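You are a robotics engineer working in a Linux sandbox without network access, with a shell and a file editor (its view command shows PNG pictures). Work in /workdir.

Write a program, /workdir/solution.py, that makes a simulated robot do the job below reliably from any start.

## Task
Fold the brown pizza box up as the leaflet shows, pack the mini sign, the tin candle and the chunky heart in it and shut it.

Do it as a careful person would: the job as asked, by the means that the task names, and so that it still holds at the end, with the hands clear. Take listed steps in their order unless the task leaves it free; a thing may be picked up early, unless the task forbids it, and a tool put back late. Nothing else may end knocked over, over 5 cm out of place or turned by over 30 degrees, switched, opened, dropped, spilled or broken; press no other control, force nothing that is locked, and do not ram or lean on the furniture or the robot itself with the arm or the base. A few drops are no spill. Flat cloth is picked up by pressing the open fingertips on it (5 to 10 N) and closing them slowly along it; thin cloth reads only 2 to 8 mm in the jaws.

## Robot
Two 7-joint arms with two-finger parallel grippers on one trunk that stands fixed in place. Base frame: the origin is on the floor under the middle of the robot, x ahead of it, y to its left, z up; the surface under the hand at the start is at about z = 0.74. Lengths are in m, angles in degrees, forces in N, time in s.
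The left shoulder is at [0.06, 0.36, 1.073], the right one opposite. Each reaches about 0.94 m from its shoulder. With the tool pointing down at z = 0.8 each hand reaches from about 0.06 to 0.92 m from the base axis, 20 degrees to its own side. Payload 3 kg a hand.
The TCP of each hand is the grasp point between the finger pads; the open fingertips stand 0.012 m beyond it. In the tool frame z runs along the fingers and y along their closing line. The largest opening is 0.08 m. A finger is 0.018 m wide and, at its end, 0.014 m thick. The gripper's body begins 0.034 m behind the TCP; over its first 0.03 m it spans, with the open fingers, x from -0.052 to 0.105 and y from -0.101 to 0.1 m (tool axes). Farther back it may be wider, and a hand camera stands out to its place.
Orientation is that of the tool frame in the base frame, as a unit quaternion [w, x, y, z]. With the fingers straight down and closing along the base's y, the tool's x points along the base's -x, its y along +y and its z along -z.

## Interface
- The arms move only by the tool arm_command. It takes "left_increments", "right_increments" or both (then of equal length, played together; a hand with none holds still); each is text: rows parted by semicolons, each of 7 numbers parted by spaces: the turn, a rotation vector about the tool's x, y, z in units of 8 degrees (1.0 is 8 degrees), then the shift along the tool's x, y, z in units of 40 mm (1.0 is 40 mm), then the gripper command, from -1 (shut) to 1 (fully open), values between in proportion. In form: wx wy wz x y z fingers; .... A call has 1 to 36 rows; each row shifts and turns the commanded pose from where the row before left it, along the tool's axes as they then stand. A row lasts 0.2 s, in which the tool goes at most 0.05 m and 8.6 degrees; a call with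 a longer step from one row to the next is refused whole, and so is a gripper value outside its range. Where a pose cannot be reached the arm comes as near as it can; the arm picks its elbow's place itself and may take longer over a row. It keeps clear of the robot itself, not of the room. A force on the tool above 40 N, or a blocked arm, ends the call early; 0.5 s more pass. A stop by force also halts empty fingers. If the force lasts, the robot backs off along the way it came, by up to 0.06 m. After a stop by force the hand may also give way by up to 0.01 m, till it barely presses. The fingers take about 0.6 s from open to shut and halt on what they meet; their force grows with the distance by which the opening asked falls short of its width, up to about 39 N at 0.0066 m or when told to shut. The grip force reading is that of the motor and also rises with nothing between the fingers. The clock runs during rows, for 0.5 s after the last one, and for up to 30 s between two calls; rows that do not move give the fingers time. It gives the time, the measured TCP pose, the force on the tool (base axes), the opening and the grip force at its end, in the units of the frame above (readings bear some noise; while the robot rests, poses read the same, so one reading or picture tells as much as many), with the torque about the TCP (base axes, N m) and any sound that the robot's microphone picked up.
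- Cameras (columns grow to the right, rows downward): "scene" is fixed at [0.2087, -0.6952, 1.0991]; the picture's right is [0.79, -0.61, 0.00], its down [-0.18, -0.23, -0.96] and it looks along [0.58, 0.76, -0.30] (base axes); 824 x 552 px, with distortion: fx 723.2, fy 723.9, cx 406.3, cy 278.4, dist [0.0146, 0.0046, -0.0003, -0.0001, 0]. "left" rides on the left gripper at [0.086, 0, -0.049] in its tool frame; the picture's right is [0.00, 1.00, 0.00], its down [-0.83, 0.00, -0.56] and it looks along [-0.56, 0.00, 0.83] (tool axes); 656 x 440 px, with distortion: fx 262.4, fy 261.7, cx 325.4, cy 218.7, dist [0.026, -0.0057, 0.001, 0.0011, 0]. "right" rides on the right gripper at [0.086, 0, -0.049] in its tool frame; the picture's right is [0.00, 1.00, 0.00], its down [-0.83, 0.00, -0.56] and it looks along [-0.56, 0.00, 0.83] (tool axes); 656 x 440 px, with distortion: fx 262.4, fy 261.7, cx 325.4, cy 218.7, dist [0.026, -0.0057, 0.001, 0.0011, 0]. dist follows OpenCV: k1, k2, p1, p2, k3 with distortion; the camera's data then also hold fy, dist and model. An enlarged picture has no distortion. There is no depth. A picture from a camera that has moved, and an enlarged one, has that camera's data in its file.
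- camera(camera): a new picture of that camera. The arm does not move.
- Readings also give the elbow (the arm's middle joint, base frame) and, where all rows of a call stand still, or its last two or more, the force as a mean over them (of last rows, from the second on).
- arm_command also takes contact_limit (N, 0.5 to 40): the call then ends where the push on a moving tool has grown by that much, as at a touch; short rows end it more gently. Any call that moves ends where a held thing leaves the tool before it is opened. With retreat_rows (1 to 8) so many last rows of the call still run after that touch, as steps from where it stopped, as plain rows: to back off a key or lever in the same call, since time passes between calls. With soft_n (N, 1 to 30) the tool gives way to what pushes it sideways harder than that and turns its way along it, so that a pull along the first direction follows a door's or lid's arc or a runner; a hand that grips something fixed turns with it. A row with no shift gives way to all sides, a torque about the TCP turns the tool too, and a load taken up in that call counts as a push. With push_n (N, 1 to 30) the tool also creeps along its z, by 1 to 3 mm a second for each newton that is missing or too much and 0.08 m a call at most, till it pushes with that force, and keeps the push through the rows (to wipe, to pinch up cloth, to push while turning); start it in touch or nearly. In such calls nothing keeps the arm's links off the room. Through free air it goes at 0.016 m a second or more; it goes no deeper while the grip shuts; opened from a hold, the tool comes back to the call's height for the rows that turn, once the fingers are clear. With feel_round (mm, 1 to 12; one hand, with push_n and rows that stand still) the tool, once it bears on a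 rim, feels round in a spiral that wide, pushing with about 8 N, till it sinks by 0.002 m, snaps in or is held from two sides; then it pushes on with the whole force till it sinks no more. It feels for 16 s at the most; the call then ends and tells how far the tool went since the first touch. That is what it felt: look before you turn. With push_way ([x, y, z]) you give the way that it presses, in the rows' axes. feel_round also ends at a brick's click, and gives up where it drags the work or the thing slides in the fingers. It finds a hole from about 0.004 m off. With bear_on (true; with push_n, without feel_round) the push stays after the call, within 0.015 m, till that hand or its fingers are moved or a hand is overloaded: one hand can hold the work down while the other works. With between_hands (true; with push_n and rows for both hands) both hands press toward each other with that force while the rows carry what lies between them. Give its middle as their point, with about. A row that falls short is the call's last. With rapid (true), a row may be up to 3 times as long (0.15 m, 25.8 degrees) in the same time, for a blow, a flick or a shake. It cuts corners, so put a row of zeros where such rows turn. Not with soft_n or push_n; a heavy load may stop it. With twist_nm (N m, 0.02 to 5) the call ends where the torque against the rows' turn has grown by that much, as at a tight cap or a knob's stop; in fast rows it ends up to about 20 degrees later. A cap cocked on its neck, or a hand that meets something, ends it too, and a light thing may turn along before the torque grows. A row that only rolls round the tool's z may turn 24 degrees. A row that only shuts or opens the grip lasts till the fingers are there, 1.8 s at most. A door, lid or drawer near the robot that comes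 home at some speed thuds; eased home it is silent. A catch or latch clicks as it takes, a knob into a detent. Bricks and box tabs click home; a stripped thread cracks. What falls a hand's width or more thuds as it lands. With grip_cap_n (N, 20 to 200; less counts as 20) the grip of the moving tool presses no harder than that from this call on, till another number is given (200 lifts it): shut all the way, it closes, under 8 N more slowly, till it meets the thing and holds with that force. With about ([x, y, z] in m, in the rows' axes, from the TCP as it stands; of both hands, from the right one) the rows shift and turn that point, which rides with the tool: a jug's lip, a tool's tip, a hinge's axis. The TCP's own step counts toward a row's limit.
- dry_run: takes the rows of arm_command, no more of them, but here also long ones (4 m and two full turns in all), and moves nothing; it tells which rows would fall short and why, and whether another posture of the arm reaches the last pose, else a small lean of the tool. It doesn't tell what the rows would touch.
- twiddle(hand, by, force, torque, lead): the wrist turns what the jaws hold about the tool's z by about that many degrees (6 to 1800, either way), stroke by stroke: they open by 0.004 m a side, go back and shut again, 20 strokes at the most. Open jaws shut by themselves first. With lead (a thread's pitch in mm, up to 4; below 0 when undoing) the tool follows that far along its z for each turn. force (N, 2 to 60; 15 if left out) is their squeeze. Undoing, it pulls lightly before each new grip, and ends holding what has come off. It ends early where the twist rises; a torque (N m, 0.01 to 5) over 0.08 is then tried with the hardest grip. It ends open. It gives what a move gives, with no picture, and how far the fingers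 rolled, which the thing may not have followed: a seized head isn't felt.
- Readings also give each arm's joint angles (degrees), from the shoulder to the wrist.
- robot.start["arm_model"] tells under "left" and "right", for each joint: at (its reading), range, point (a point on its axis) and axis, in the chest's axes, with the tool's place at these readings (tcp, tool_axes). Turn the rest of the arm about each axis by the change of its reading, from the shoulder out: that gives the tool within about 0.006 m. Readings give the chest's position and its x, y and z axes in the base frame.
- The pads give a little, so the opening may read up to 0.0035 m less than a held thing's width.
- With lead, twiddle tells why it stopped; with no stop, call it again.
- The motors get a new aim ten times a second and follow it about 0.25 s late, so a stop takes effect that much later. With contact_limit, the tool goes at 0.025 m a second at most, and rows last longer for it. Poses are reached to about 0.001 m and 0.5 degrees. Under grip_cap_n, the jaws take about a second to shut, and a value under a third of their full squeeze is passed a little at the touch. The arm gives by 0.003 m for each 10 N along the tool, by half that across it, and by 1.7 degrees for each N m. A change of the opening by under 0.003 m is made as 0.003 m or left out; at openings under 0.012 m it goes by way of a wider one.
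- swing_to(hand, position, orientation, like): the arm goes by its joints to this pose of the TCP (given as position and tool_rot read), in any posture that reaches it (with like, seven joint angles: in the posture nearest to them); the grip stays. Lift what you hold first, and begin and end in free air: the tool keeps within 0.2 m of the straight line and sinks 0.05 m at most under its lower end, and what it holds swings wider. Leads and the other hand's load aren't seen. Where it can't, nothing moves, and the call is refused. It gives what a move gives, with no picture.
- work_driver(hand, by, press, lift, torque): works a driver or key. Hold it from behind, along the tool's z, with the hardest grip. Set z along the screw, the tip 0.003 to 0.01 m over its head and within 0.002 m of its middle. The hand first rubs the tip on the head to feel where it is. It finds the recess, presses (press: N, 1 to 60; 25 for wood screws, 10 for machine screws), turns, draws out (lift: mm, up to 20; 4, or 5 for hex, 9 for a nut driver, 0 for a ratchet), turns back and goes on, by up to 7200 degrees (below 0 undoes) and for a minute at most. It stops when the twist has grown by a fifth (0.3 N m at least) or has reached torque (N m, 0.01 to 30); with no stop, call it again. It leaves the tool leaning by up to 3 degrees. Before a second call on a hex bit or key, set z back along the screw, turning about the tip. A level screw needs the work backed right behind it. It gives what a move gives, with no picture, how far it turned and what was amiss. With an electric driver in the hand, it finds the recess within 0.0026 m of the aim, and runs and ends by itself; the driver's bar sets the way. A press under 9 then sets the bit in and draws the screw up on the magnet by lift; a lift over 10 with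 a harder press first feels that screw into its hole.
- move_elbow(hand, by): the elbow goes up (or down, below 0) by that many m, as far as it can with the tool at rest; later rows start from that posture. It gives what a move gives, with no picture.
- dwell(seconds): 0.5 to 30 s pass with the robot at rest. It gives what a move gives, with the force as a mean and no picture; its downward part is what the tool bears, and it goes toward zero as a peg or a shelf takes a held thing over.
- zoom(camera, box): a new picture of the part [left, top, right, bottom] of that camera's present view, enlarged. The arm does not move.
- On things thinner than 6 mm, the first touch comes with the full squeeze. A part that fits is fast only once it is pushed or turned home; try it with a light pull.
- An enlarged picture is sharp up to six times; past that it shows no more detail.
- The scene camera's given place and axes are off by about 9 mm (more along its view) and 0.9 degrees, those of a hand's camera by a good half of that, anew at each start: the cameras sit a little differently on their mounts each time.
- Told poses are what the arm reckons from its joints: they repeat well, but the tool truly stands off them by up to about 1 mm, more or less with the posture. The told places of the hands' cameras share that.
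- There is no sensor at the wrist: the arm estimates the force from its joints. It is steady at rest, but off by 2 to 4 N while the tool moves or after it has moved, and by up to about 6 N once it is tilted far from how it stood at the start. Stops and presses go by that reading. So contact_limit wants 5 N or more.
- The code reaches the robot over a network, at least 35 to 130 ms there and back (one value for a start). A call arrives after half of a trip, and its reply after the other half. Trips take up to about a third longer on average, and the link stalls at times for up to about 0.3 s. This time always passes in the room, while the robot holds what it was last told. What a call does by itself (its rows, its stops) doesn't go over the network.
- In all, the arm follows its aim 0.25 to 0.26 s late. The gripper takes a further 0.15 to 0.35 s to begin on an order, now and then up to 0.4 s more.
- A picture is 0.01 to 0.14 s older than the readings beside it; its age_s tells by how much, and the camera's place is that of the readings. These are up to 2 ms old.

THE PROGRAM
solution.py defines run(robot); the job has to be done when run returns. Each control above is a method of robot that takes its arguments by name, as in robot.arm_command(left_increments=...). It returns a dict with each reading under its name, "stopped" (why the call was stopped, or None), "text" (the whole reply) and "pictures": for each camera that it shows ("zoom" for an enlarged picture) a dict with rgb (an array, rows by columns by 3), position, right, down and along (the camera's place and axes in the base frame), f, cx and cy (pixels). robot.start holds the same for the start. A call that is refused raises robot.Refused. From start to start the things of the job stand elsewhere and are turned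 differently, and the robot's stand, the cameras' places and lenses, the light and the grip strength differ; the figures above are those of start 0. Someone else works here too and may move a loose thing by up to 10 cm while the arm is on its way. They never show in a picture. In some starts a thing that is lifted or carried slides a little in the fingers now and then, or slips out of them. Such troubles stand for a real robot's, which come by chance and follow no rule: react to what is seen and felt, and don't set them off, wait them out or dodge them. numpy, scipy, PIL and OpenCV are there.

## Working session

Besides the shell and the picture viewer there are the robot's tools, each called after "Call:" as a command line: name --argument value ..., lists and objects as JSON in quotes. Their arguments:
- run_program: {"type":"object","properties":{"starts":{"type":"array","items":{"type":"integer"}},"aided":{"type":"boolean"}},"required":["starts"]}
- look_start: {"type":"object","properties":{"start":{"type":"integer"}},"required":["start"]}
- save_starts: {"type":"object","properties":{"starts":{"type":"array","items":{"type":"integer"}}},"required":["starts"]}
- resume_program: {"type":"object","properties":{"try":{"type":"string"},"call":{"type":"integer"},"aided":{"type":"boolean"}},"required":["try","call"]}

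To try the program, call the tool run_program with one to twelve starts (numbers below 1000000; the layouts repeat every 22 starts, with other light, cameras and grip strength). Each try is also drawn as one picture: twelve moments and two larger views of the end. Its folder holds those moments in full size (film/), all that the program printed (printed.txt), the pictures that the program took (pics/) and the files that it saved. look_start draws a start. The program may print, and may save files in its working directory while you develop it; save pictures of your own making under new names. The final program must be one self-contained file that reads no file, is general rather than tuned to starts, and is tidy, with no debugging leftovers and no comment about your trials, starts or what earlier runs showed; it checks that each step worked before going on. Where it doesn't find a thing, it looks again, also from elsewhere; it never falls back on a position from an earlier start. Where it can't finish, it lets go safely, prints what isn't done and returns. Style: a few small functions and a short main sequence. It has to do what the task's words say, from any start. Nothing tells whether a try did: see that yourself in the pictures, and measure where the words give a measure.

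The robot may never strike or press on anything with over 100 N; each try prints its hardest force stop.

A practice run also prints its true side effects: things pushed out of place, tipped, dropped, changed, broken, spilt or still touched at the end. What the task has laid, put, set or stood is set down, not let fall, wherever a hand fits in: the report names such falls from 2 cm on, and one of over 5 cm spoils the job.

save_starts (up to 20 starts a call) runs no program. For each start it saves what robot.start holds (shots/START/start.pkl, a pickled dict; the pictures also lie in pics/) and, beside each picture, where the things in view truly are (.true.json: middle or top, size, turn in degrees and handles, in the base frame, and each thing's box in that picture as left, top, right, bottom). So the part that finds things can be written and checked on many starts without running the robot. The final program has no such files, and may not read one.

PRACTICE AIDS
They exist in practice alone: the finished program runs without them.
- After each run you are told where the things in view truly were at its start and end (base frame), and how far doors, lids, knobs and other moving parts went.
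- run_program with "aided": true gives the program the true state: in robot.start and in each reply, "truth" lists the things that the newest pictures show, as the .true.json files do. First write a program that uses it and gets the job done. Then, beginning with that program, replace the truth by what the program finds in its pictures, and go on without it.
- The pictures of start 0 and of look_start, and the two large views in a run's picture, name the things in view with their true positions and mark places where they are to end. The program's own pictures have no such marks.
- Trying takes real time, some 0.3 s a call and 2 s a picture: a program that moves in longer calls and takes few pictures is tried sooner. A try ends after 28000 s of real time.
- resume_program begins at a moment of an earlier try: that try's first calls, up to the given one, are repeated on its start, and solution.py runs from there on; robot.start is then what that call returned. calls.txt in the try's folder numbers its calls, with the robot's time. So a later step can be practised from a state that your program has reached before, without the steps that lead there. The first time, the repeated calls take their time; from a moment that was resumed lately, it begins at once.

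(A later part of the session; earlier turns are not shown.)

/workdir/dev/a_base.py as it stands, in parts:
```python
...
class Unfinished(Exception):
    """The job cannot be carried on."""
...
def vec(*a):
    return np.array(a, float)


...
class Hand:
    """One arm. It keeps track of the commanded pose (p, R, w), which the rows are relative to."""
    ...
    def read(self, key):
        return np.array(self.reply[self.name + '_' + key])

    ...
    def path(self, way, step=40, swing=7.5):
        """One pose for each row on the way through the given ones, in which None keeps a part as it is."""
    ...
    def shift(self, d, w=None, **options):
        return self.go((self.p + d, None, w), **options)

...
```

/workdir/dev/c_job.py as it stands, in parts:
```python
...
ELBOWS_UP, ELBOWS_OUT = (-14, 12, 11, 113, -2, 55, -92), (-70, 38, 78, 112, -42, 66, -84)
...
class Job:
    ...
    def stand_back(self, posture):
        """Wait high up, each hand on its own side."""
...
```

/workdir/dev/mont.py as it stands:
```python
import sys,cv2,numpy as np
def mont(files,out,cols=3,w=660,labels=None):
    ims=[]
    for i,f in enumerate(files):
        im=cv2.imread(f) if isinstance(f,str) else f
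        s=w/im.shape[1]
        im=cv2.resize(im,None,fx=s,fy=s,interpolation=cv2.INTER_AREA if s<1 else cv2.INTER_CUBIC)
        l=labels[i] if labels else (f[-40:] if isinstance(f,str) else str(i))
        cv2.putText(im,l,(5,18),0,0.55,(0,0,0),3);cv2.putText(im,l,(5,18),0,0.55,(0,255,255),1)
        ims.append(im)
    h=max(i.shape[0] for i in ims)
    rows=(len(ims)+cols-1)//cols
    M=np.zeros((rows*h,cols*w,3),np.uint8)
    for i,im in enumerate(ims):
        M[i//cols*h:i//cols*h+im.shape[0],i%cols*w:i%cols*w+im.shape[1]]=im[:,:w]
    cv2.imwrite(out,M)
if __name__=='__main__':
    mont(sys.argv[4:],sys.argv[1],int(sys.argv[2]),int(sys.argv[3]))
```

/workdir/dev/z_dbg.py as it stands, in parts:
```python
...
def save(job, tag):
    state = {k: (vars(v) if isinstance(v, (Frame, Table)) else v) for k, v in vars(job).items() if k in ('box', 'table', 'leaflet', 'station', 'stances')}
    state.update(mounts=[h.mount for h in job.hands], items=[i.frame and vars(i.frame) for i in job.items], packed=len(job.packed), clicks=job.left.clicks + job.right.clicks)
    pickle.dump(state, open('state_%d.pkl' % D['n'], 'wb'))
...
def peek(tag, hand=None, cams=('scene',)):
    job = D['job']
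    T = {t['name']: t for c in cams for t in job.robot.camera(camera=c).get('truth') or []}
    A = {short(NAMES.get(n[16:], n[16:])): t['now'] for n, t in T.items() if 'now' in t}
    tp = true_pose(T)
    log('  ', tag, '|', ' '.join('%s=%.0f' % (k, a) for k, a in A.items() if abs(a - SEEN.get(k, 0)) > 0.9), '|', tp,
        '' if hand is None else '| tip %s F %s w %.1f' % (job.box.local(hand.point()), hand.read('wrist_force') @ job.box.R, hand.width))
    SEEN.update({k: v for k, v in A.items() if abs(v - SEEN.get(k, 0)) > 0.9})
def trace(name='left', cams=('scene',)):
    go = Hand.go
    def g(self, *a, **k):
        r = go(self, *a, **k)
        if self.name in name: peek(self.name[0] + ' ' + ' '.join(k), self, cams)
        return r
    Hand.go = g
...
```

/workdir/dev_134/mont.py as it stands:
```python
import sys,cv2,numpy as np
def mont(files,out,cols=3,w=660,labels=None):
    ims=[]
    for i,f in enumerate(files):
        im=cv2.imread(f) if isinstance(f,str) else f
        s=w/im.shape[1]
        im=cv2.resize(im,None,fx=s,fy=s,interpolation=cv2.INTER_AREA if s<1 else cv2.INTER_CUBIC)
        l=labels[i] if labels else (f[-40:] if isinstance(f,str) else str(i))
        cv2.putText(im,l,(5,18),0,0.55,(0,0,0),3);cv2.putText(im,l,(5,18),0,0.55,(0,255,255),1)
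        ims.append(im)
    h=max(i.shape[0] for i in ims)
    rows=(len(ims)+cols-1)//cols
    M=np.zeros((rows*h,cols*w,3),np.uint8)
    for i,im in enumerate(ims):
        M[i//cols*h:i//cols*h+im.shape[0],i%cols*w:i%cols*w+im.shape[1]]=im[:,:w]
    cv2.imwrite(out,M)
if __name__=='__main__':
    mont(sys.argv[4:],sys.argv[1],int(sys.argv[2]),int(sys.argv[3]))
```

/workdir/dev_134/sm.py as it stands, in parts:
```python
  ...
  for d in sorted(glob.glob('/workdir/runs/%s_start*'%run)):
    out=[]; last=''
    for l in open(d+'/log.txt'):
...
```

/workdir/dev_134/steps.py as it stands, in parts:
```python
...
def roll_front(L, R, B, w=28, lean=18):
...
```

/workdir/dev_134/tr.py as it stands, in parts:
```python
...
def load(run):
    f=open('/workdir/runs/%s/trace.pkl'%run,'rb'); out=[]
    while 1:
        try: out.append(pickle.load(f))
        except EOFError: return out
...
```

```bash
cd /workdir; sed -i "s/out=\[\]; last=''/out=[]; last=lastlook=''/" dev/sm.py; python3 dev/sm.py 141 | cut -c1-900; ls runs/141_start36/pics | tail -22; ls runs/141_start37/film; cat dev/g3.py
```

```text
141_start22 {8 sign right G h 181 0 0 r67} low0.1 {24 sign right G h 181 0 0 r66} low-0.3 {40 sign right G h 181 0 0 r66} low0.0 {56 sign right G h 181 0 0 r65} low-0.4 {72 sign right G h 181 0 0 r65} low5.6 {89 sign right G h 181 0 0 r65} {97 sign right G h 181 0 0 r65} {102 sign right G h 181 0 0 r34} low-0.2 {118 sign right G h 181 0 0 r34} low-0.5 {134 sign right G h 181 0 0 r34} low0.2 | END  Not done: fold the tray, fold the lid and the back wall, pack the items, shut the lid (there is no room to fold the box).
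141_start25 {8 candle right G h 240 0 0 r238} low-0.3 {25 heart left G h 88 0 0 r197} low0.0 d@40 su@51 ffs@61 bb fns@86 ffe@101 cf@117 bbb rf@146 fbe@171 ffw@187 bbb fnw@217 ff@231 bb ll@254 rb@269 st@282 {298 sign right T h 210 -15 0 r31} {311 sign right G h 270 0 0 r40} low5.0 {330 candle right G h 240 0 0 r61} low-0.5 {349 heart left G h 82 0 0 r168} low-0.2 tw@366 ANG@381:fw=42(87) pl@381 | END  lid=88(92) bw=90() fw=87(88) nw=89(88) 
141_start26 {9 candle right G h 240 0 0 r42} low-0.4 d@24 su@36 ffs@45 bb fns@70 ffe@85 cf@101 bbb rf@130 fbe@158 ffw@174 bbb fnw@204 ff@218 bb ll@241 rb@256 st@270 {286 sign right G h 207 0 0 r17} low0.4 {305 candle right G h 240 0 0 r138} low2.3 {324 heart left G h 178 0 0 r74} {332 heart left G h 178 0 0 r76} {337 heart left G h 176 0 0 r123} low-0.4 tw@355 pl@370 | END  lid=89(92) bw=89() fw=88(88) nw=88(88) 
141_start35 {8 sign right G h 294 0 0 r123} low-0.3 {25 heart left G h 206 0 0 r125} [33 row 8 (left hand): held thing left tool] search@42 {44 heart left G h 210 0 0 r197} low0.0 d@59 su@70 [73 left hand fell short ] FITFAIL@78 AGAIN:square_up@78 [80 left hand fell short ] FITFAIL@85 AGAIN:square_up@85 [87 left hand fell short ] FITFAIL@92 AGAIN:square_up@92 [94 left hand fell short ] FITFAIL@99 AGAIN:square_up@99 [101 left hand fell short ] FITFAIL@106 AGAIN:square_up@106 [108 left hand fell short ] FITFAIL@113 AGAIN:square_up@113 [115 left hand fell short ] FITFAIL@120 AGAIN:square_up@120 [122 left hand fell short ] FITFAIL@127 AGAIN:square_up@127 [129 left hand fell short ] FITFAIL@134 | END  Not done: fold the tray, fold the lid and the back wall, pack the items, shut the lid (the box could not be moved into place).
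141_start36 d@6 su@17 ffs@27 bb fns@52 ffe@67 cf@83 bbb rf@112 fbe@138 ffw@155 bbb fnw@185 ff@199 bb ll@223 rb@238 st@251 {267 sign right G h 226 0 0 r47} low-0.5 {286 candle right G h 240 0 0 r196} low0.3 {305 heart left G h 180 -24 0 r74} low-0.4 {325 heart left G h 183 0 0 r127} [332 row 36 (left hand): held thing left tool] | END  Not done: pack the items, shut the lid (the chunky heart was not found).
141_start37 {8 candle right G h 240 0 0 r217} low-0.4 d@23 su@34 ffs@45 bb fns@70 ffe@85 cf@101 bbb rf@130 [139 ears are in way of inner wall] ERR@145[-0.3 -2.7  0.1] AGAIN:roll_front@145 [155 ears are in way of inner wall] AGAIN:roll_front@161 [170 ears are in way of inner wall] ERR@176[ 0.2 -2.8  0.2] AGAIN:roll_front@176 [185 ears are in way of inner wall] | END  FW=47(51) wt=24(30) iw=53(49) Not done: fold the tray, fold the lid and the back wall, pack the items, shut the lid ("roll front" did not work).
141_start40 {8 sign right G h 248 0 0 r205} low-0.3 {25 heart left G h 82 0 0 r157} low0.0 d@40 su@51 ffs@61 bb fns@86 ffe@101 cf@117 bbb rf@146 fbe@173 ffw@189 bb fnw@212 ff@226 bb ll@249 rb@264 [270 row 3 (left hand):  passed its limit at 40 N ] AGAIN:raise_back@276 st@290 {306 sign right G h 187 0 0 r134} low0.4 {325 candle right G h 195 -24 0 r42} low-0.2 {346 candle right G h 240 0 0 r103} low1.2 {365 heart left G h 82 0 0 r131} low-0.1 tw@382 ERR@397[ 0.6 -3.1  0.6] pl@397 | END  lid=88(92) bw=90() fw=87(88) nw=89(88) 
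141_start43 {8 heart left G h 87 0 0 r227} {18 heart left G h 87 0 0 r227} {23 heart left G h 80 0 0 r155} low-0.7 d@38 su@49 ffs@58 bbb fns@90 ffe@105 cf@121 bbb rf@150 fbe@185 ffw@201 bbb fnw@231 ff@246 bb ll@270 rb@285 [291 row 3 (left hand):  passed its limit at 40 N ] AGAIN:raise_back@297 st@311 {328 sign right T h 204 -28 0 r55} {341 sign right G h 224 -16 0 r46} low0.5 {361 sign right G h 224 0 0 r47} low-0.5 {380 candle right G h 240 0 0 r181} low-0.3 {399 heart left G h 80 0 0 r140} low-0.3 tw@416 ANG@431:fw=39(87) pl@431 | END  lid=89(92) bw=91() fw=88(88) nw=88(88) 
394_right.json
394_right.png
396_left.json
396_left.png
397_right.json
397_right.png
399_left.json
399_left.png
400_right.json
400_right.png
402_left.json
402_left.png
403_right.json
403_right.png
406_left.json
406_left.png
407_right.json
407_right.png
409_left.json
409_left.png
410_right.json
410_right.png
00_0s.png
01_23s.png
02_48s.png
03_69s.png
04_96s.png
05_127s.png
06_169s.png
07_215s.png
08_279s.png
09_333s.png
10_416s.png
11_495s.png
# which grip would be chosen for each item if it were moved anywhere within 10 cm
exec(open('/workdir/dev/off2.py').read())
class R0:
    start = {h+'_'+k: v for h in ('left','right') for k, v in (('width',.08),('position',[.5,0,1]),('tool_rot',[0,0,1,0]))}
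    Refused = Exception
Hand.can = lambda *a: True
rng = np.random.default_rng(0)
log = lambda *a: None
seen = set()
for f in sorted(glob.glob('/workdir/runs/1[23]*_start*/state_6.pkl'))[::-1]:
    n = int(f.split('start')[1].split('/')[0]) % 22
    if n in seen: continue
    seen.add(n)
    job = restore(R0, pickle.load(open(f, 'rb')))
    foot = job.leaflet[:37]
    if len(job.leaflet) < 1000:
        a, b = job.leaflet[0], job.leaflet[-23]; foot = Frame(*((a + b) / 2)[:2], np.degrees(np.arctan2(*(b - a)[1::-1])) - 90)
        job.leaflet = np.array([foot.at(x, y, z) for x in range(0, 136, 6) for y in range(-216, 217, 12) for z in range(2 * x * (abs(y) < 216), 2 * x + 1, 12)])
    out = []
    for item in job.items:
        f0 = item.frame; res = ''
        t0 = time.time()
        for k in range(9):
            d = 0 if k == 0 else 95
            item.frame = Frame(f0.o[0] + d * cos(45 * k), f0.o[1] + d * sin(45 * k), f0.yaw)
            if k and (not job.table.holds(item.frame.o, 20) or gap(item.points(item.frame), obstacles_to(job, item)) < 10): res += '.'; continue
            try:
                g = choose_grip(job, item); res += 'T' if isinstance(g, Touch) else 'p' if g.pitch else 'r' if g.roll else 'G'
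                if k == 0 and res != 'G': res += str((g.pitch, g.roll)) + 'r%.0f ' % g.clearance(item.frame, obstacles_to(job, item))
            except Unfinished: res += 'X'
        item.frame = f0; out.append('%s %s %s' % (item.name.split()[1], f0.o[:2].round(), res))
    print(n, *out, '%.2fs' % ((time.time() - t0) / 9))
```

```bash
cd /workdir; python3 - <<'E'
from PIL import Image
d='runs/141_start36/pics/'
fs=['394_right.png','396_left.png','397_right.png','399_left.png']
ims=[Image.open(d+f).convert('RGB') for f in fs]
W,H=ims[0].size
m=Image.new('RGB',(2*W,2*H))
for i,im in enumerate(ims): m.paste(im,((i%2)*W,(i//2)*H))
m.save('/tmp/a.jpg',quality=85)
E
cat dev/off2.py | head -30
```

```text
import sys, json, glob, pickle, time
for f in ('a_base', 'b_vis', 'c_job', 'd_steps', 'e_main', 'z_dbg'): exec(open(f'/workdir/dev/{f}.py').read())
sys.path.insert(0, '/workdir/dev')
from mont import mont
def make(cls, d):
    o = cls.__new__(cls); o.__dict__.update(d); return o
def pic(path):
    d = json.load(open(path + '.json')); d['rgb'] = cv2.imread(path + '.png')[..., ::-1].copy(); return d
def load_look(path):
    L = pickle.load(open(path, 'rb'))
    views = [View({**r, 'rgb': cv2.imdecode(r['rgb'], 1)}, m) for r, m in L['views']]
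    return views, make(Box, L['box']), L['creases'], make(Table, L['table']), L['truth']
def true_angles(T): return {NAMES.get(n[16:], n[16:]): t['now'] for n, t in T.items() if 'now' in t}
def draw(view, box, marks=True, mode='rgb'):
    im = np.clip(view.rgb[..., ::-1] * 130, 0, 255).astype(np.uint8).copy() if mode == 'rgb' else np.repeat(np.clip(getattr(view, mode) * 255, 0, 255).astype(np.uint8)[..., None], 3, 2)
    if box is not None:
        for face in box.faces():
            cv2.polylines(im, [np.round(view.pixel(box.panel(*face)) * 16).astype(np.int32)], True, (0, 255, 0), 1, cv2.LINE_AA, 4)
        if marks:
            for _, name, points, seen, across in edge_marks(view, box, 6):
                for p in seen: cv2.circle(im, tuple(np.round(p).astype(int)), 1, (0, 0, 255), -1)
    return im
```

View /tmp/a.jpg

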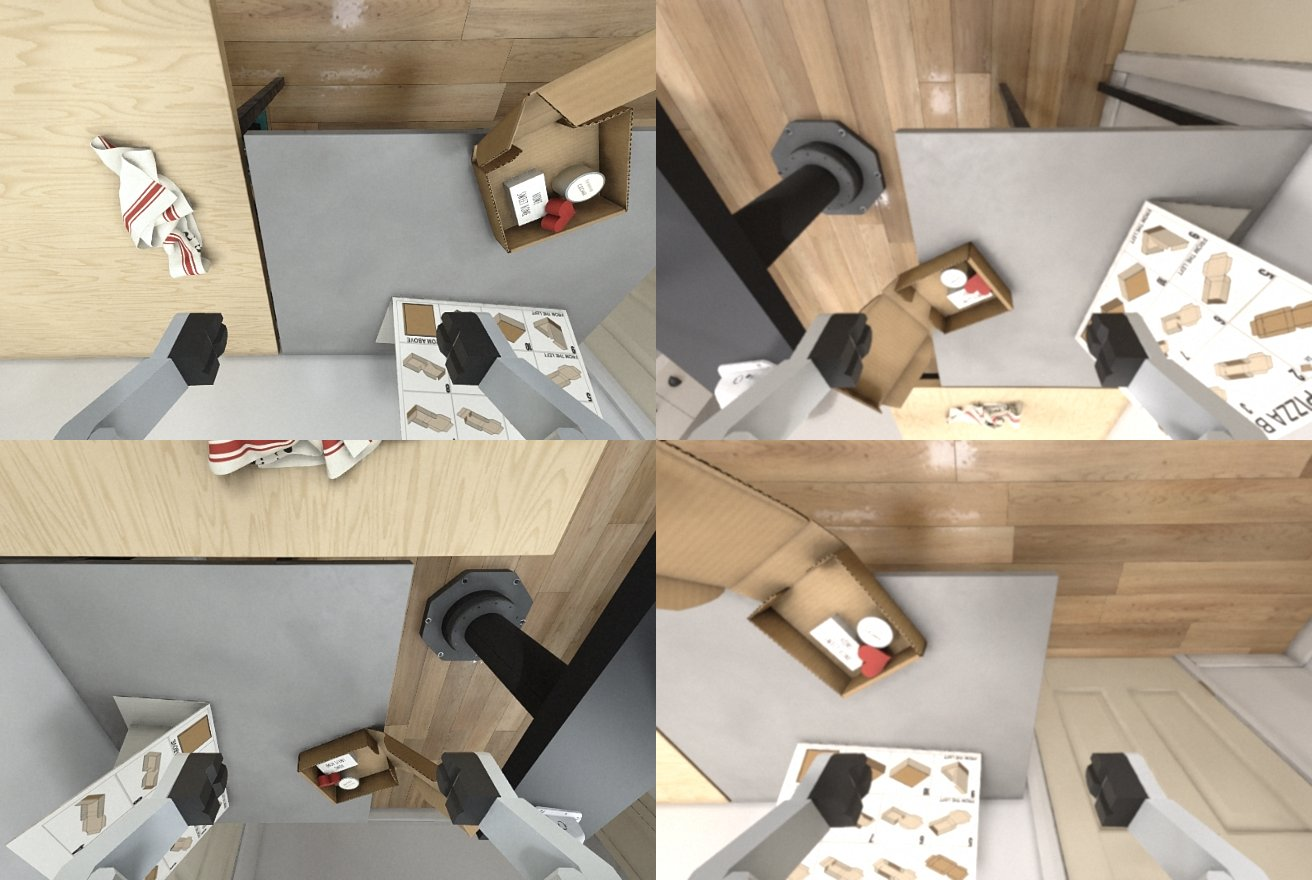

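```bash
cd /workdir; cat dev/tr.py; python3 dev/tr.py 141_start37 130 140; python3 dev/tr.py 141_start37 150 156; echo; python3 dev/tr.py 141_start25 150 158; grep -h -A3 'crease_front$' runs/141_start*/log.txt | head -0; for s in 25 26 36 37 40 43; do grep -B1 -m1 'roll_front' runs/141_start$s/log.txt | head -1;  grep  -m1 'ffe=[0-9].*nfe' runs/141_start$s/log.txt; done
```

```text
import sys,pickle,numpy as np
np.set_printoptions(precision=0,suppress=True,linewidth=220)
def load(run):
    f=open('/workdir/runs/%s/trace.pkl'%run,'rb'); out=[]
    while 1:
        try: out.append(pickle.load(f))
        except EOFError: return out
if __name__=='__main__':
  a,b=int(sys.argv[2]),int(sys.argv[3]); v=sys.argv[4] if len(sys.argv)>4 else ''
  for n,where,kw,r in load(sys.argv[1]):
    if a<=n<=b:
        hs=''.join(h[0] for h in ('left','right') if h+'_increments' in kw)
        print(n,' '.join(where.split()[-2:]),hs,max([len(x.split(';')) for k,x in kw.items() if 'incr' in k]+[0]),[k for k in kw if 'incr' not in k],
              *['%s %s F%s w%.0f'%(h[0].upper(),np.array(r[h+'_position'])*1000-(0,0,740),np.array(r[h+'_wrist_force']),r[h+'_width']*1000) for h in ('left','right')], (r['stopped'] or '')[:130])
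        if 'j' in v: print('     ',*[np.array(r[h+'_joint angles']) for h in ('left','right')])
        if 't' in v: print(r['text'])
131 fold:1323 stand_back:681 lr 7 [] L [662. 429. 272.] F[ 0.  1. -0.] w80 R [ 662. -370.  272.] F[ 1.  0. -1.] w80 
132 enter:259 _g:1467 r 16 [] L [661. 429. 272.] F[0. 1. 0.] w80 R [547.  37.  18.] F[ 1. -1.  1.] w80 
133 shift:237 _g:1467 r 18 ['contact_limit'] L [661. 430. 272.] F[1. 2. 0.] w80 R [547.  37.  15.] F[2. 0. 1.] w80 stopped in row 12 (right hand): the force on the tool changed by as much as was asked; the commanded pose now lies on the row's li
134 hold:944 _g:1467 r 4 ['bear_on', 'push_n', 'push_way'] L [661. 430. 272.] F[1. 2. 0.] w80 R [547.  37.  15.] F[ 1. -4. 29.] w80 
135 enter:259 _g:1467 l 18 [] L [539. 321.  18.] F[-2. -0.  1.] w0 R [547.  37.  15.] F[ 0. -2. 29.] w80 
136 roll_front:1099 _g:1467 l 24 [] L [541. 258.  60.] F[-2.  3.  1.] w44 R [547.  37.  15.] F[ 1. -1. 26.] w80 
137 roll_front:1101 _g:1467 l 19 [] L [543. 197.  65.] F[-1.  5.  1.] w41 R [547.  37.  15.] F[ 1. -2. 26.] w80 
138 roll_front:1103 _g:1467 l 23 [] L [543. 185.  60.] F[-0.  3.  4.] w38 R [547.  37.  15.] F[ 1. -2. 28.] w80 
139 roll_front:1104 _g:1467 l 15 ['contact_limit'] L [544. 191.  40.] F[-1.  5.  4.] w28 R [547.  37.  15.] F[ 1. -2. 29.] w80 stopped in row 15 (left hand): the force on the tool changed by as much as was asked; the commanded pose now lies on the row's lin
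140 jaws:240 _g:1467 l 5 [] L [544. 192.  40.] F[-0.  0.  1.] w80 R [547.  37.  15.] F[ 1. -2. 29.] w80 
150 enter:259 _g:1467 l 18 [] L [539. 319.  18.] F[-0.  0.  1.] w0 R [547.  34.  15.] F[ 0. -3. 29.] w80 
151 roll_front:1099 _g:1467 l 24 [] L [541. 255.  59.] F[-2.  0.  1.] w44 R [547.  34.  15.] F[ 1. -3. 28.] w80 
152 roll_front:1101 _g:1467 l 19 [] L [542. 194.  64.] F[-2.  3.  1.] w42 R [547.  34.  15.] F[ 2. -2. 27.] w80 
153 roll_front:1103 _g:1467 l 23 [] L [543. 184.  58.] F[-0.  4.  2.] w39 R [548.  34.  15.] F[ 2. -2. 27.] w80 
154 roll_front:1104 _g:1467 l 15 ['contact_limit'] L [544. 193.  42.] F[-2.  7. -1.] w24 R [548.  34.  15.] F[ 2. -3. 27.] w80 stopped in row 14 (left hand): the held thing left the tool; the commanded pose is now the measured one
155 roll_front:1104 _g:1467 l 2 ['contact_limit'] L [544. 191.  39.] F[-1.  4.  1.] w29 R [548.  34.  15.] F[ 1. -3. 27.] w80 stopped in row 2 (left hand): the force on the tool changed by as much as was asked; the commanded pose now lies on the row's line
156 jaws:240 _g:1467 l 5 [] L [545. 189.  40.] F[-0.  1.  2.] w80 R [548.  34.  15.] F[ 1. -2. 27.] w80 

150 hold:944 _g:1467 r 4 ['bear_on', 'push_n', 'push_way'] L [659. 431. 271.] F[-2.  1. -0.] w80 R [546.  37.  15.] F[-6. -4. 29.] w80 
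151 enter:259 _g:1467 l 18 [] L [538. 322.  18.] F[0. 0. 1.] w0 R [546.  37.  15.] F[-7. -4. 29.] w80 
152 roll_front:1099 _g:1467 l 24 [] L [540. 258.  60.] F[-2.  4.  2.] w44 R [547.  37.  15.] F[-6. -4. 28.] w80 
153 roll_front:1101 _g:1467 l 19 [] L [542. 197.  65.] F[-1.  3.  1.] w41 R [547.  37.  15.] F[-6. -3. 28.] w80 
154 roll_front:1103 _g:1467 l 23 [] L [542. 186.  59.] F[-0.  1.  4.] w41 R [547.  37.  15.] F[-4. -2. 26.] w80 
155 roll_front:1104 _g:1467 l 15 ['contact_limit'] L [542. 191.  44.] F[-0. -0.  3.] w29 R [547.  37.  15.] F[-4. -3. 27.] w80 stopped in row 11 (left hand): the held thing left the tool; the commanded pose is now the measured one
156 roll_front:1104 _g:1467 l 5 ['contact_limit'] L [543. 191.  33.] F[-0.  1.  5.] w28 R [547.  37.  15.] F[-4. -3. 26.] w80 
157 leave:263 _g:1467 r 4 [] L [543. 191.  32.] F[-1.  1.  4.] w28 R [545.  35.  77.] F[-1.  0.  2.] w80 
158 shift:237 _g:1467 r 4 [] L [542. 191.  31.] F[-1.  2.  3.] w28 R [ 544. -115.  124.] F[ 0. -2.  1.] w80 
146/321s  look [544.7 106.8   1.7] err [-1.6 -0.3  0.3] wt=14(24) FW=13(6) iw=-5(1)
117/251s  look [544.6 107.7   1.7] err [-1.  -0.5  0.3] ffe=69(72) nfe=70(74)
130/302s  look [598.8 101.4   1.4] err [ 0.1 -1.3 -0.3] wt=10(24) FW=13(5) iw=-6(1)
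101/234s  look [598.3 102.3   1.4] err [ 0.6 -1.1 -0.2] ffe=74(74) nfe=73(74)
112/266s  look [648.4 100.9   1. ] err [-0.3 -0.3 -0.3] wt=12(20) FW=15(8) iw=-5(1)
83/196s  look [647.5 102.1   1. ] err [ 0.2 -0.1 -0.3] ffe=66(74) nfe=71(73)
130/305s  look [545.  106.5   1.4] err [-0.3 -0.4  0.1] wt=10(24) FW=15(5) iw=-5(1)
101/236s  look [544.9 105.6   1.5] err [ 0.5 -1.8 -0.1] ffe=61(72) nfe=60(73)
146/323s  look [549.5 110.2   2. ] err [ 0.2  0.3 -0. ] wt=26(22) FW=9(8) iw=-5(1)
117/254s  look [549.  109.8   2.1] err [ 0.3 -0.8  0.4] ffe=70(73) nfe=71(74)
150/333s  look [648.3 104.7   2. ] err [-0.2  0.8 -0. ] wt=21(23) FW=7(6) iw=-0(1)
121/259s  look [647.3 105.4   2.1] err [-0.4  1.  -0.2] ffe=71(72) nfe=72(74)
```

```bash
cd /workdir; sh dev/build res 141_start37 130 <<'E'
def go(job):
    left, right, box = job.left, job.right, job.box
    g = Hand.go
    def slow(self, *way, **k):
        if self is left and 'contact_limit' in k and len(way) == 3:
            for i, p in enumerate(self.path(way, 2)):
                g(self, p)
                peek('row %d' % i, left, ('scene', 'left', 'right'))
                if norm(left.read('wrist_force')) > 22: break
            job.robot.zoom(camera='right', box=[228, 0, 428, 130])
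            raise Unfinished('x')
        r = g(self, *way, **k)
        if self is left: peek('l', left, ('scene', 'left', 'right'))
        return r
    Hand.go = slow
    job.stand_back(ELBOWS_OUT); roll_front(left, right, box)
E
```

```text
(no output)
```

Call:
resume_program --try "141_start37" --call 130 --aided true

```text
start 37: the program ran to its end; ended at 359 s after 82 calls; force stops 0; side effects: shipper is still touched; shipper front is still touched; shipper inner is still touched; shipper right side is still touched; shipper left side is still touched; picture: runs/142_start37/film.png
truly, at the start (base frame, m): brown pizza box middle [0.679, 0.094, 0.741], turned 175.0 degrees; mini sign middle [0.866, -0.297, 0.751], turned 38.0 degrees; brown pizza box inside top [0.679, 0.093, 0.743], turned 175.0 degrees; tin candle middle [0.505, -0.264, 0.756], turned 85.0 degrees; chunky heart middle [0.629, 0.358, 0.75], turned 23.0 degrees; brown pizza box right lid wing middle [0.557, -0.125, 0.741], turned to 0.0 degrees (shut 90.0, open 0.0); brown pizza box right front ear middle [0.58, 0.221, 0.741], turned to -0.0 degrees (shut 90.0, open 0.0); brown pizza box right side middle [0.569, 0.105, 0.741], turned to 0.0 degrees (shut 90.0, open 0.0); brown pizza box lid flap middle [0.648, -0.237, 0.741], turned to 0.0 degrees (shut 90.0, open 0.0); brown pizza box lid middle [0.658, -0.131, 0.741], turned to 0.0 degrees (shut 90.0, open 0.0); brown pizza box right back ear middle [0.558, -0.01, 0.741], turned to 0.0 degrees (shut 90.0, open 0.0); brown pizza box front wall middle [0.69, 0.21, 0.741], turned to -0.0 degrees (shut 90.0, open 0.0); brown pizza box wall top middle [0.693, 0.237, 0.741], turned to -0.0 degrees (shut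 90.0, open 0.0); brown pizza box inner wall middle [0.695, 0.264, 0.741], turned to 0.0 degrees (shut 90.0, open 0.0); brown pizza box back wall middle [0.668, -0.021, 0.741], turned to -0.0 degrees (shut 90.0, open 0.0); brown pizza box left lid wing middle [0.758, -0.144, 0.741], turned to 0.0 degrees (shut 90.0, open 0.0)
truly, at the end (base frame, m): brown pizza box middle [0.545, 0.107, 0.741], turned -179.0 degrees; brown pizza box inside top [0.545, 0.105, 0.743], turned -179.0 degrees; tin candle middle [0.51, -0.357, 0.756], turned 85.0 degrees; chunky heart middle [0.629, 0.358, 0.75], turned 23.0 degrees; brown pizza box inner wall middle [0.544, 0.18, 0.773], turned to 84.6 degrees (shut 90.0, open 0.0); brown pizza box front wall middle [0.543, 0.199, 0.766], turned to 88.7 degrees (shut 90.0, open 0.0); brown pizza box wall top middle [0.543, 0.197, 0.791], turned to 62.1 degrees (shut 90.0, open 0.0); brown pizza box back wall middle [0.548, -0.009, 0.742], turned to 0.3 degrees (shut 90.0, open 0.0); brown pizza box right front ear middle [0.485, 0.194, 0.767], turned to 90.4 degrees (shut 90.0, open 0.0); brown pizza box right back ear middle [0.444, -0.005, 0.764], turned to -37.5 degrees (shut 90.0, open 0.0); brown pizza box left back ear middle [0.653, 0.0, 0.764], turned to -37.9 degrees (shut 90.0, open 0.0); brown pizza box right side middle [0.458, 0.105, 0.766], turned to 86.8 degrees (shut 90.0, open 0.0); brown pizza box left side middle [0.633, 0.109, 0.766], turned to 86.8 degrees (shut 90.0, open 0.0); brown pizza box lid middle [0.551, -0.119, 0.742], turned to -0.4 degrees (shut 90.0, open 0.0); brown pizza box right lid wing middle [0.451, -0.125, 0.742], turned to 0.3 degrees (shut 90.0, open 0.0); brown pizza box left lid wing middle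 [0.652, -0.12, 0.742], turned to 0.2 degrees (shut 90.0, open 0.0)
truly, parts that move: brown pizza box right lid wing turns from 90 (shut) to 0 (open) degrees: 0 at the start, 0 to 0.3 on the way, 0.3 at the end; brown pizza box right front ear turns from 90 (shut) to 0 (open) degrees: -0 at the start, -76.1 to 99.7 on the way, 90.4 at the end; brown pizza box right side turns from 90 (shut) to 0 (open) degrees: 0 at the start, -0.4 to 160.3 on the way, 86.8 at the end; brown pizza box lid flap turns from 90 (shut) to 0 (open) degrees: 0 at the start, 0 to 0.2 on the way, 0.1 at the end; brown pizza box lid turns from 90 (shut) to 0 (open) degrees: 0 at the start, -0.4 to 0.1 on the way, -0.4 at the end; brown pizza box right back ear turns from 90 (shut) to 0 (open) degrees: 0 at the start, -76.1 to 0.3 on the way, -37.5 at the end; brown pizza box front wall turns from 90 (shut) to 0 (open) degrees: -0 at the start, -0 to 91.7 on the way, 88.7 at the end; brown pizza box wall top turns from 90 (shut) to 0 (open) degrees: -0 at the start, -0 to 63.2 on the way, 62.1 at the end
138/319s    l | iw=1 wt=24 FW=5 nbe=-38 fbe=-38 ns=83 fs=84 nfe=73 ffe=72 | [545.2 107.    1.3] | tip [ -0.5 211.    7.1] F [0.5 0.4 0.3] w 0.0
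142/325s    l | wt=54 iw=10 FW=46 nfe=76 ffe=79 fs=82 ns=79 | [545.4 107.2   1.5] | tip [ -0.1 144.4  50.3] F [-3.8  3.2  3.5] w 44.2
146/330s    l | wt=50 iw=6 FW=92 nfe=100 ns=81 | [545.4 107.2   1.5] | tip [-0.  82.  55.2] F [0.8 4.  1.3] w 41.0
150/336s    l | wt=60 iw=33 nfe=97 ns=84 fs=84 | [545.4 107.2   1.5] | tip [-0.1 76.3 47.3] F [-1.1  3.3  4.2] w 41.0
154/337s    row 0 | iw=37 FW=90 nfe=95 | [545.4 107.2   1.5] | tip [-0.1 76.2 46.5] F [-0.7  0.5  5.8] w 38.1
158/339s    row 1 | wt=61 iw=39 | [545.4 107.2   1.5] | tip [-0.  75.9 45.3] F [-1.4  0.5  5.6] w 38.1
162/340s    row 2 | iw=43 nfe=94 | [545.4 107.2   1.5] | tip [ 0.  77.  43.1] F [-1.8 -0.5  5.5] w 37.8
166/341s    row 3 | wt=62 iw=44 ns=85 | [545.4 107.2   1.5] | tip [-0.2 76.4 42.2] F [-1.1  0.8  5.8] w 37.8
170/343s    row 4 | wt=63 iw=51 nfe=93 fs=86 | [545.4 107.2   1.5] | tip [-0.1 78.1 39.3] F [-0.2  3.   4.7] w 34.2
174/344s    row 5 |  | [545.4 107.2   1.5] | tip [-0.1 78.2 39.2] F [-2.   2.5  8.1] w 33.9
178/345s    row 6 | iw=55 | [545.4 107.2   1.5] | tip [ 0.1 79.  37.6] F [-3.2  3.   9. ] w 33.6
182/347s    row 7 | iw=58 | [545.4 107.2   1.5] | tip [-0.  79.  36.4] F [-1.1 -0.2  7.2] w 33.0
186/348s    row 8 | iw=62 | [545.4 107.2   1.5] | tip [ 0.1 78.9 34.1] F [-0.9  0.8  7.2] w 32.3
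190/350s    row 9 | wt=61 iw=83 FW=91 ns=87 fs=87 | [545.4 107.2   1.5] | tip [ 0.2 81.  32.3] F [-0.1  7.4  6.9] w 27.8
191/351s    stopped in row 1 (left hand): the held thing left the tool; 
195/353s    row 10 | iw=80 wt=58 FW=89 nfe=90 | [545.4 107.2   1.5] | tip [ 0.5 80.3 27.8] F [-0.1  4.4  2.2] w 29.1
199/355s    row 11 |  | [545.4 107.2   1.5] | tip [ 0.7 80.9 27.1] F [-0.6  3.5  5.5] w 28.8
203/356s    row 12 | FW=90 wt=61 nfe=92 | [545.4 107.2   1.5] | tip [ 0.8 80.6 25.3] F [-1.6  3.4  5.7] w 28.8
207/357s    row 13 | iw=83 | [545.4 107.2   1.5] | tip [ 0.3 80.5 23.4] F [-1.6  3.5  5.5] w 28.8
211/358s    row 14 | iw=85 FW=89 wt=62 nfe=90 | [545.4 107.2   1.5] | tip [ 0.9 81.2 21.4] F [-1.3  2.   6.2] w 28.8
Not done x
```

Call:
resume_program --try "141_start37" --call 139 --aided true

```text
start 37: the program ran to its end; ended at 374 s after 18 calls; force stops 1, the hardest at 40 N; side effects: shipper is still touched; shipper front is still touched; shipper inner is still touched; shipper back is still touched; picture: runs/143_start37/film.png
truly, at the start (base frame, m): brown pizza box middle [0.679, 0.094, 0.741], turned 175.0 degrees; mini sign middle [0.866, -0.297, 0.751], turned 38.0 degrees; brown pizza box inside top [0.679, 0.093, 0.743], turned 175.0 degrees; tin candle middle [0.505, -0.264, 0.756], turned 85.0 degrees; chunky heart middle [0.629, 0.358, 0.75], turned 23.0 degrees; brown pizza box right lid wing middle [0.557, -0.125, 0.741], turned to 0.0 degrees (shut 90.0, open 0.0); brown pizza box right front ear middle [0.58, 0.221, 0.741], turned to -0.0 degrees (shut 90.0, open 0.0); brown pizza box right side middle [0.569, 0.105, 0.741], turned to 0.0 degrees (shut 90.0, open 0.0); brown pizza box lid flap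 middle [0.648, -0.237, 0.741], turned to 0.0 degrees (shut 90.0, open 0.0); brown pizza box lid middle [0.658, -0.131, 0.741], turned to 0.0 degrees (shut 90.0, open 0.0); brown pizza box right back ear middle [0.558, -0.01, 0.741], turned to 0.0 degrees (shut 90.0, open 0.0); brown pizza box front wall middle [0.69, 0.21, 0.741], turned to -0.0 degrees (shut 90.0, open 0.0); brown pizza box wall top middle [0.693, 0.237, 0.741], turned to -0.0 degrees (shut 90.0, open 0.0); brown pizza box inner wall middle [0.695, 0.264, 0.741], turned to 0.0 degrees (shut 90.0, open 0.0); brown pizza box back wall middle [0.668, -0.021, 0.741], turned to -0.0 degrees (shut 90.0, open 0.0); brown pizza box left lid wing middle [0.758, -0.144, 0.741], turned to 0.0 degrees (shut 90.0, open 0.0)
truly, at the end (base frame, m): brown pizza box middle [0.554, 0.115, 0.741], turned 178.0 degrees; brown pizza box inside top [0.553, 0.113, 0.743], turned 178.0 degrees; tin candle middle [0.51, -0.357, 0.756], turned 85.0 degrees; chunky heart middle [0.629, 0.358, 0.75], turned 23.0 degrees; brown pizza box inner wall middle [0.557, 0.191, 0.794], turned to 62.4 degrees (shut 90.0, open 0.0); brown pizza box wall top middle [0.558, 0.216, 0.791], turned to 40.7 degrees (shut 90.0, open 0.0); brown pizza box back wall middle [0.549, -0.001, 0.741], turned to 0.0 degrees (shut 90.0, open 0.0); brown pizza box front wall middle [0.557, 0.212, 0.765], turned to 76.6 degrees (shut 90.0, open 0.0); brown pizza box right front ear middle [0.496, 0.207, 0.769], turned to 87.0 degrees (shut 90.0, open 0.0); brown pizza box left back ear middle [0.655, 0.001, 0.763], turned to -38.4 degrees (shut 90.0, open 0.0); brown pizza box right back ear middle [0.443, 0.009, 0.763], turned to -37.5 degrees (shut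 90.0, open 0.0); brown pizza box right side middle [0.464, 0.118, 0.765], turned to 82.2 degrees (shut 90.0, open 0.0); brown pizza box left side middle [0.643, 0.111, 0.766], turned to 83.7 degrees (shut 90.0, open 0.0); brown pizza box lid middle [0.545, -0.111, 0.741], turned to -0.0 degrees (shut 90.0, open 0.0); brown pizza box left lid wing middle [0.645, -0.119, 0.742], turned to 0.2 degrees (shut 90.0, open 0.0); brown pizza box right lid wing middle [0.444, -0.111, 0.742], turned to 0.3 degrees (shut 90.0, open 0.0)
truly, parts that move: brown pizza box right lid wing turns from 90 (shut) to 0 (open) degrees: 0 at the start, 0 to 0.3 on the way, 0.3 at the end; brown pizza box right front ear turns from 90 (shut) to 0 (open) degrees: -0 at the start, -0 to 139.3 on the way, 87 at the end; brown pizza box right side turns from 90 (shut) to 0 (open) degrees: 0 at the start, 0 to 85.7 on the way, 82.2 at the end; brown pizza box lid flap turns from 90 (shut) to 0 (open) degrees: 0 at the start, 0 to 0.2 on the way, 0.2 at the end; brown pizza box lid turns from 90 (shut) to 0 (open) degrees: 0 at the start, -0.4 to 1.3 on the way, -0 at the end; brown pizza box right back ear turns from 90 (shut) to 0 (open) degrees: 0 at the start, -37.6 to 0 on the way, -37.5 at the end; brown pizza box front wall turns from 90 (shut) to 0 (open) degrees: -0 at the start, -0 to 94.7 on the way, 76.6 at the end; brown pizza box wall top turns from 90 (shut) to 0 (open) degrees: -0 at the start, -0 to 53.9 on the way, 40.7 at the end
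131/343s    stopped in row 4 (left hand): the held thing left the tool; 
132/347s    heard: thud
139/359s    l | wt=30 FW=48 iw=45 nfe=83 fbe=-38 nbe=-38 ffe=83 fs=86 ns=86 | [550.  138.2  -2.6] | tip [ -0.8 210.8   7.8] F [0.4 1.2 1.3] w 0.0
143/365s    l | wt=32 iw=47 FW=69 nfe=86 fs=84 ns=84 | [550.2 138.2  -2.6] | tip [ -0.5 143.2  50.6] F [-1.   1.9  2.4] w 43.8
147/371s    l | wt=30 bw=3 iw=45 FW=95 nfe=138 ns=82 | [553.4 129.6  -2.9] | tip [ 2.4 95.4 56.9] F [-1.5 32.6  2.6] w 45.1
148/373s   STOP stopped in row 8 (left hand): the force on the tool passed its limit at 40 N (the readings are from after the stop); the commanded pose is now the mea 
Not done stopped in row 8 (left hand): the force on the tool passed its limit at 40 N (the readings are from after the stop); the commanded pose is now the measured one
```

```bash
cd /workdir; sh dev/build res 141_start37 130 <<'E'
def go(job):
    left, right, box = job.left, job.right, job.box
    peek('stuck', left, ('scene', 'left', 'right'))
    for i in range(5):
        left.shift(vec(0, 0, -1.5))
        peek('down', left, ('scene', 'left', 'right'))
        if norm(left.read('wrist_force')) > 18: break
    job.robot.zoom(camera='left', box=[130, 60, 530, 330])
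    job.robot.zoom(camera='scene', box=[130, 330, 400, 510])
E
```

```text
(no output)
```

Call:
resume_program --try "141_start37" --call 139 --aided true

```text
start 37: the program ran to its end; ended at 351 s after 26 calls; force stops 0; side effects: shipper is still touched; shipper front is still touched; shipper inner is still touched; shipper right side is still touched; shipper left side is still touched; picture: runs/144_start37/film.png
truly, at the start (base frame, m): brown pizza box middle [0.679, 0.094, 0.741], turned 175.0 degrees; mini sign middle [0.866, -0.297, 0.751], turned 38.0 degrees; brown pizza box inside top [0.679, 0.093, 0.743], turned 175.0 degrees; tin candle middle [0.505, -0.264, 0.756], turned 85.0 degrees; chunky heart middle [0.629, 0.358, 0.75], turned 23.0 degrees; brown pizza box right lid wing middle [0.557, -0.125, 0.741], turned to 0.0 degrees (shut 90.0, open 0.0); brown pizza box right front ear middle [0.58, 0.221, 0.741], turned to -0.0 degrees (shut 90.0, open 0.0); brown pizza box right side middle [0.569, 0.105, 0.741], turned to 0.0 degrees (shut 90.0, open 0.0); brown pizza box lid flap middle [0.648, -0.237, 0.741], turned to 0.0 degrees (shut 90.0, open 0.0); brown pizza box lid middle [0.658, -0.131, 0.741], turned to 0.0 degrees (shut 90.0, open 0.0); brown pizza box right back ear middle [0.558, -0.01, 0.741], turned to 0.0 degrees (shut 90.0, open 0.0); brown pizza box front wall middle [0.69, 0.21, 0.741], turned to -0.0 degrees (shut 90.0, open 0.0); brown pizza box wall top middle [0.693, 0.237, 0.741], turned to -0.0 degrees (shut 90.0, open 0.0); brown pizza box inner wall middle [0.695, 0.264, 0.741], turned to 0.0 degrees (shut 90.0, open 0.0); brown pizza box back wall middle [0.668, -0.021, 0.741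], turned to -0.0 degrees (shut 90.0, open 0.0); brown pizza box left lid wing middle [0.758, -0.144, 0.741], turned to 0.0 degrees (shut 90.0, open 0.0)
truly, at the end (base frame, m): brown pizza box middle [0.545, 0.107, 0.741], turned -179.0 degrees; brown pizza box inside top [0.545, 0.106, 0.743], turned -179.0 degrees; tin candle middle [0.51, -0.357, 0.756], turned 85.0 degrees; chunky heart middle [0.629, 0.358, 0.75], turned 23.0 degrees; brown pizza box inner wall middle [0.543, 0.181, 0.774], turned to 91.3 degrees (shut 90.0, open 0.0); brown pizza box front wall middle [0.543, 0.2, 0.766], turned to 88.0 degrees (shut 90.0, open 0.0); brown pizza box wall top middle [0.543, 0.198, 0.792], turned to 54.8 degrees (shut 90.0, open 0.0); brown pizza box back wall middle [0.548, -0.009, 0.742], turned to 0.4 degrees (shut 90.0, open 0.0); brown pizza box right front ear middle [0.484, 0.194, 0.767], turned to 89.4 degrees (shut 90.0, open 0.0); brown pizza box right back ear middle [0.444, -0.005, 0.764], turned to -37.5 degrees (shut 90.0, open 0.0); brown pizza box left back ear middle [0.653, 0.0, 0.764], turned to -37.9 degrees (shut 90.0, open 0.0); brown pizza box right side middle [0.457, 0.105, 0.766], turned to 86.1 degrees (shut 90.0, open 0.0); brown pizza box left side middle [0.633, 0.109, 0.766], turned to 86.2 degrees (shut 90.0, open 0.0); brown pizza box lid middle [0.551, -0.119, 0.742], turned to -0.4 degrees (shut 90.0, open 0.0); brown pizza box right lid wing middle [0.45, -0.125, 0.742], turned to 0.3 degrees (shut 90.0, open 0.0); brown pizza box left lid wing middle [0.652, -0.12, 0.742], turned to 0.2 degrees (shut 90.0, open 0.0)
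truly, parts that move: brown pizza box right lid wing turns from 90 (shut) to 0 (open) degrees: 0 at the start, 0 to 0.3 on the way, 0.3 at the end; brown pizza box right front ear turns from 90 (shut) to 0 (open) degrees: -0 at the start, -0 to 90.9 on the way, 89.4 at the end; brown pizza box right side turns from 90 (shut) to 0 (open) degrees: 0 at the start, 0 to 86.1 on the way, 86.1 at the end; brown pizza box lid flap turns from 90 (shut) to 0 (open) degrees: 0 at the start, 0 to 0.1 on the way, 0.1 at the end; brown pizza box lid turns from 90 (shut) to 0 (open) degrees: 0 at the start, -0.4 to 0 on the way, -0.4 at the end; brown pizza box right back ear turns from 90 (shut) to 0 (open) degrees: 0 at the start, -37.5 to 0 on the way, -37.5 at the end; brown pizza box front wall turns from 90 (shut) to 0 (open) degrees: -0 at the start, -0 to 89 on the way, 88 at the end; brown pizza box wall top turns from 90 (shut) to 0 (open) degrees: -0 at the start, -0 to 55 on the way, 54.8 at the end
133/0s    stuck | iw=87 wt=52 FW=89 nfe=91 nbe=-38 fbe=-38 ns=86 fs=86 | [545.4 107.2   1.5] | tip [ 1.3 81.1 29.1] F [-0.8  4.9  4.1] w 28.2
134/344s    stopped in row 1 (left hand): the held thing left the tool; 
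138/345s    down | FW=88 nfe=89 | [545.4 107.2   1.5] | tip [ 1.3 81.8 28. ] F [-1.1  2.9  4. ] w 28.5
142/346s    down | iw=88 wt=54 | [545.4 107.2   1.5] | tip [ 1.3 81.9 26.9] F [0.  1.7 4.2] w 28.2
146/347s    down |  | [545.4 107.2   1.5] | tip [ 1.2 81.7 25.3] F [-0.2  1.6  3.8] w 28.2
150/348s    down | iw=91 | [545.4 107.2   1.5] | tip [ 1.8 81.4 23.6] F [-0.4  0.6  4.3] w 28.2
154/349s    down |  | [545.4 107.2   1.5] | tip [ 1.9 81.7 23. ] F [-0.9  0.4  4.6] w 28.2
```

```bash
cd /workdir; python3 - <<'E'
import sys,glob,re,numpy as np
sys.path.insert(0,'dev')
from tr import load
for d in sorted(glob.glob('runs/1[1-4]*_start*/trace.pkl')):
    run=d.split('/')[1]
    T=load(run)
    for i,(n,where,kw,r) in enumerate(T):
        if 'roll_front' in where.split()[-2] +where.split()[-1] and 'contact_limit' in kw and len(kw['left_increments'].split(';'))>=10 or 'roll_front' in where.split()[-2] and 'contact_limit' in kw and r['stopped'] and 'changed' in r['stopped']:
            if r['stopped'] and 'held' not in r['stopped']:
                print(run,n,len(kw['left_increments'].split(';')),'z %.1f'%(r['left_position'][2]*1000-740),np.round(r['left_wrist_force']),'w %.1f'%(r['left_width']*1000),r['stopped'][:20])
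E
grep -c roll_front runs/1[1-4]*/log.txt | grep -v ':0' | wc -l; python3 dev/tr.py 141_start37 139 139 t | cut -c1-600
```

```text
127_start2 155 15 z 44.8 [-3. -0.  3.] w 28.3 stopped in row 14 (l
136_start41 169 5 z 41.2 [2. 2. 2.] w 29.2 stopped in row 3 (le
141_start37 139 15 z 40.3 [-1.  5.  4.] w 28.2 stopped in row 15 (l
141_start37 155 2 z 39.0 [-1.  4.  1.] w 29.4 stopped in row 2 (le
141_start37 170 15 z 44.7 [1. 6. 0.] w 30.1 stopped in row 12 (l
141_start37 185 15 z 50.3 [ 0.  7. -2.] w 31.0 stopped in row 10 (l
37
139 roll_front:1104 _g:1467 l 15 ['contact_limit'] L [544. 191.  40.] F[-1.  5.  4.] w28 R [547.  37.  15.] F[ 1. -2. 29.] w80 stopped in row 15 (left hand): the force on the tool changed by as much as was asked; the commanded pose now lies on the row's lin
time: 341.8
left_position: [0.5441, 0.1911, 0.7803]
left_tool_rot: [0.006, -0.013, 0.988, -0.152]
left_wrist_force: [-0.9, 4.9, 4.1]
left_torque: [-0.18, -0.3, -0.02]
left_width: 0.0282
left_finger_force: 4.2
left_joint angles: [-37.2, 41.2, 45.0, 134.1, -38.1, 16.7, 37.8]
left_elbow: [0.2961, 0.4659, 1.2721]
right_position: [0.5468, 0.0368, 0.7551]
right_tool_rot: [-0.001, 0.717, -0.697, -0.001]
right_wrist_force: [0.8, -2.5, 29.2]
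right_still pressing with: 28
right_torque: [-0.2, 0.43, -0.12]
right_width: 0.08
right_finger_force: 0.1
right_joint angles: [1.0, 53.6, 40.1, 103.7, -50.2, 42.2, -22.4]
right_elbow: [0.3509, -0.302, 1.21]
left joints allow a turn about the tool's z of: [270.0, -150.0]
chest position: [-0.0005, -0.0001, 1.073]
chest axes: [[1.0, 0.0, 0.0006], [0.0, 1.0, 0.0001], [-0.0006, -0.0001, 1.0]]
stopped in row 15 (left hand): the force on the tool changed by as much as was asked; the commanded pose now lies on the row's line, as far along as the tool got
```

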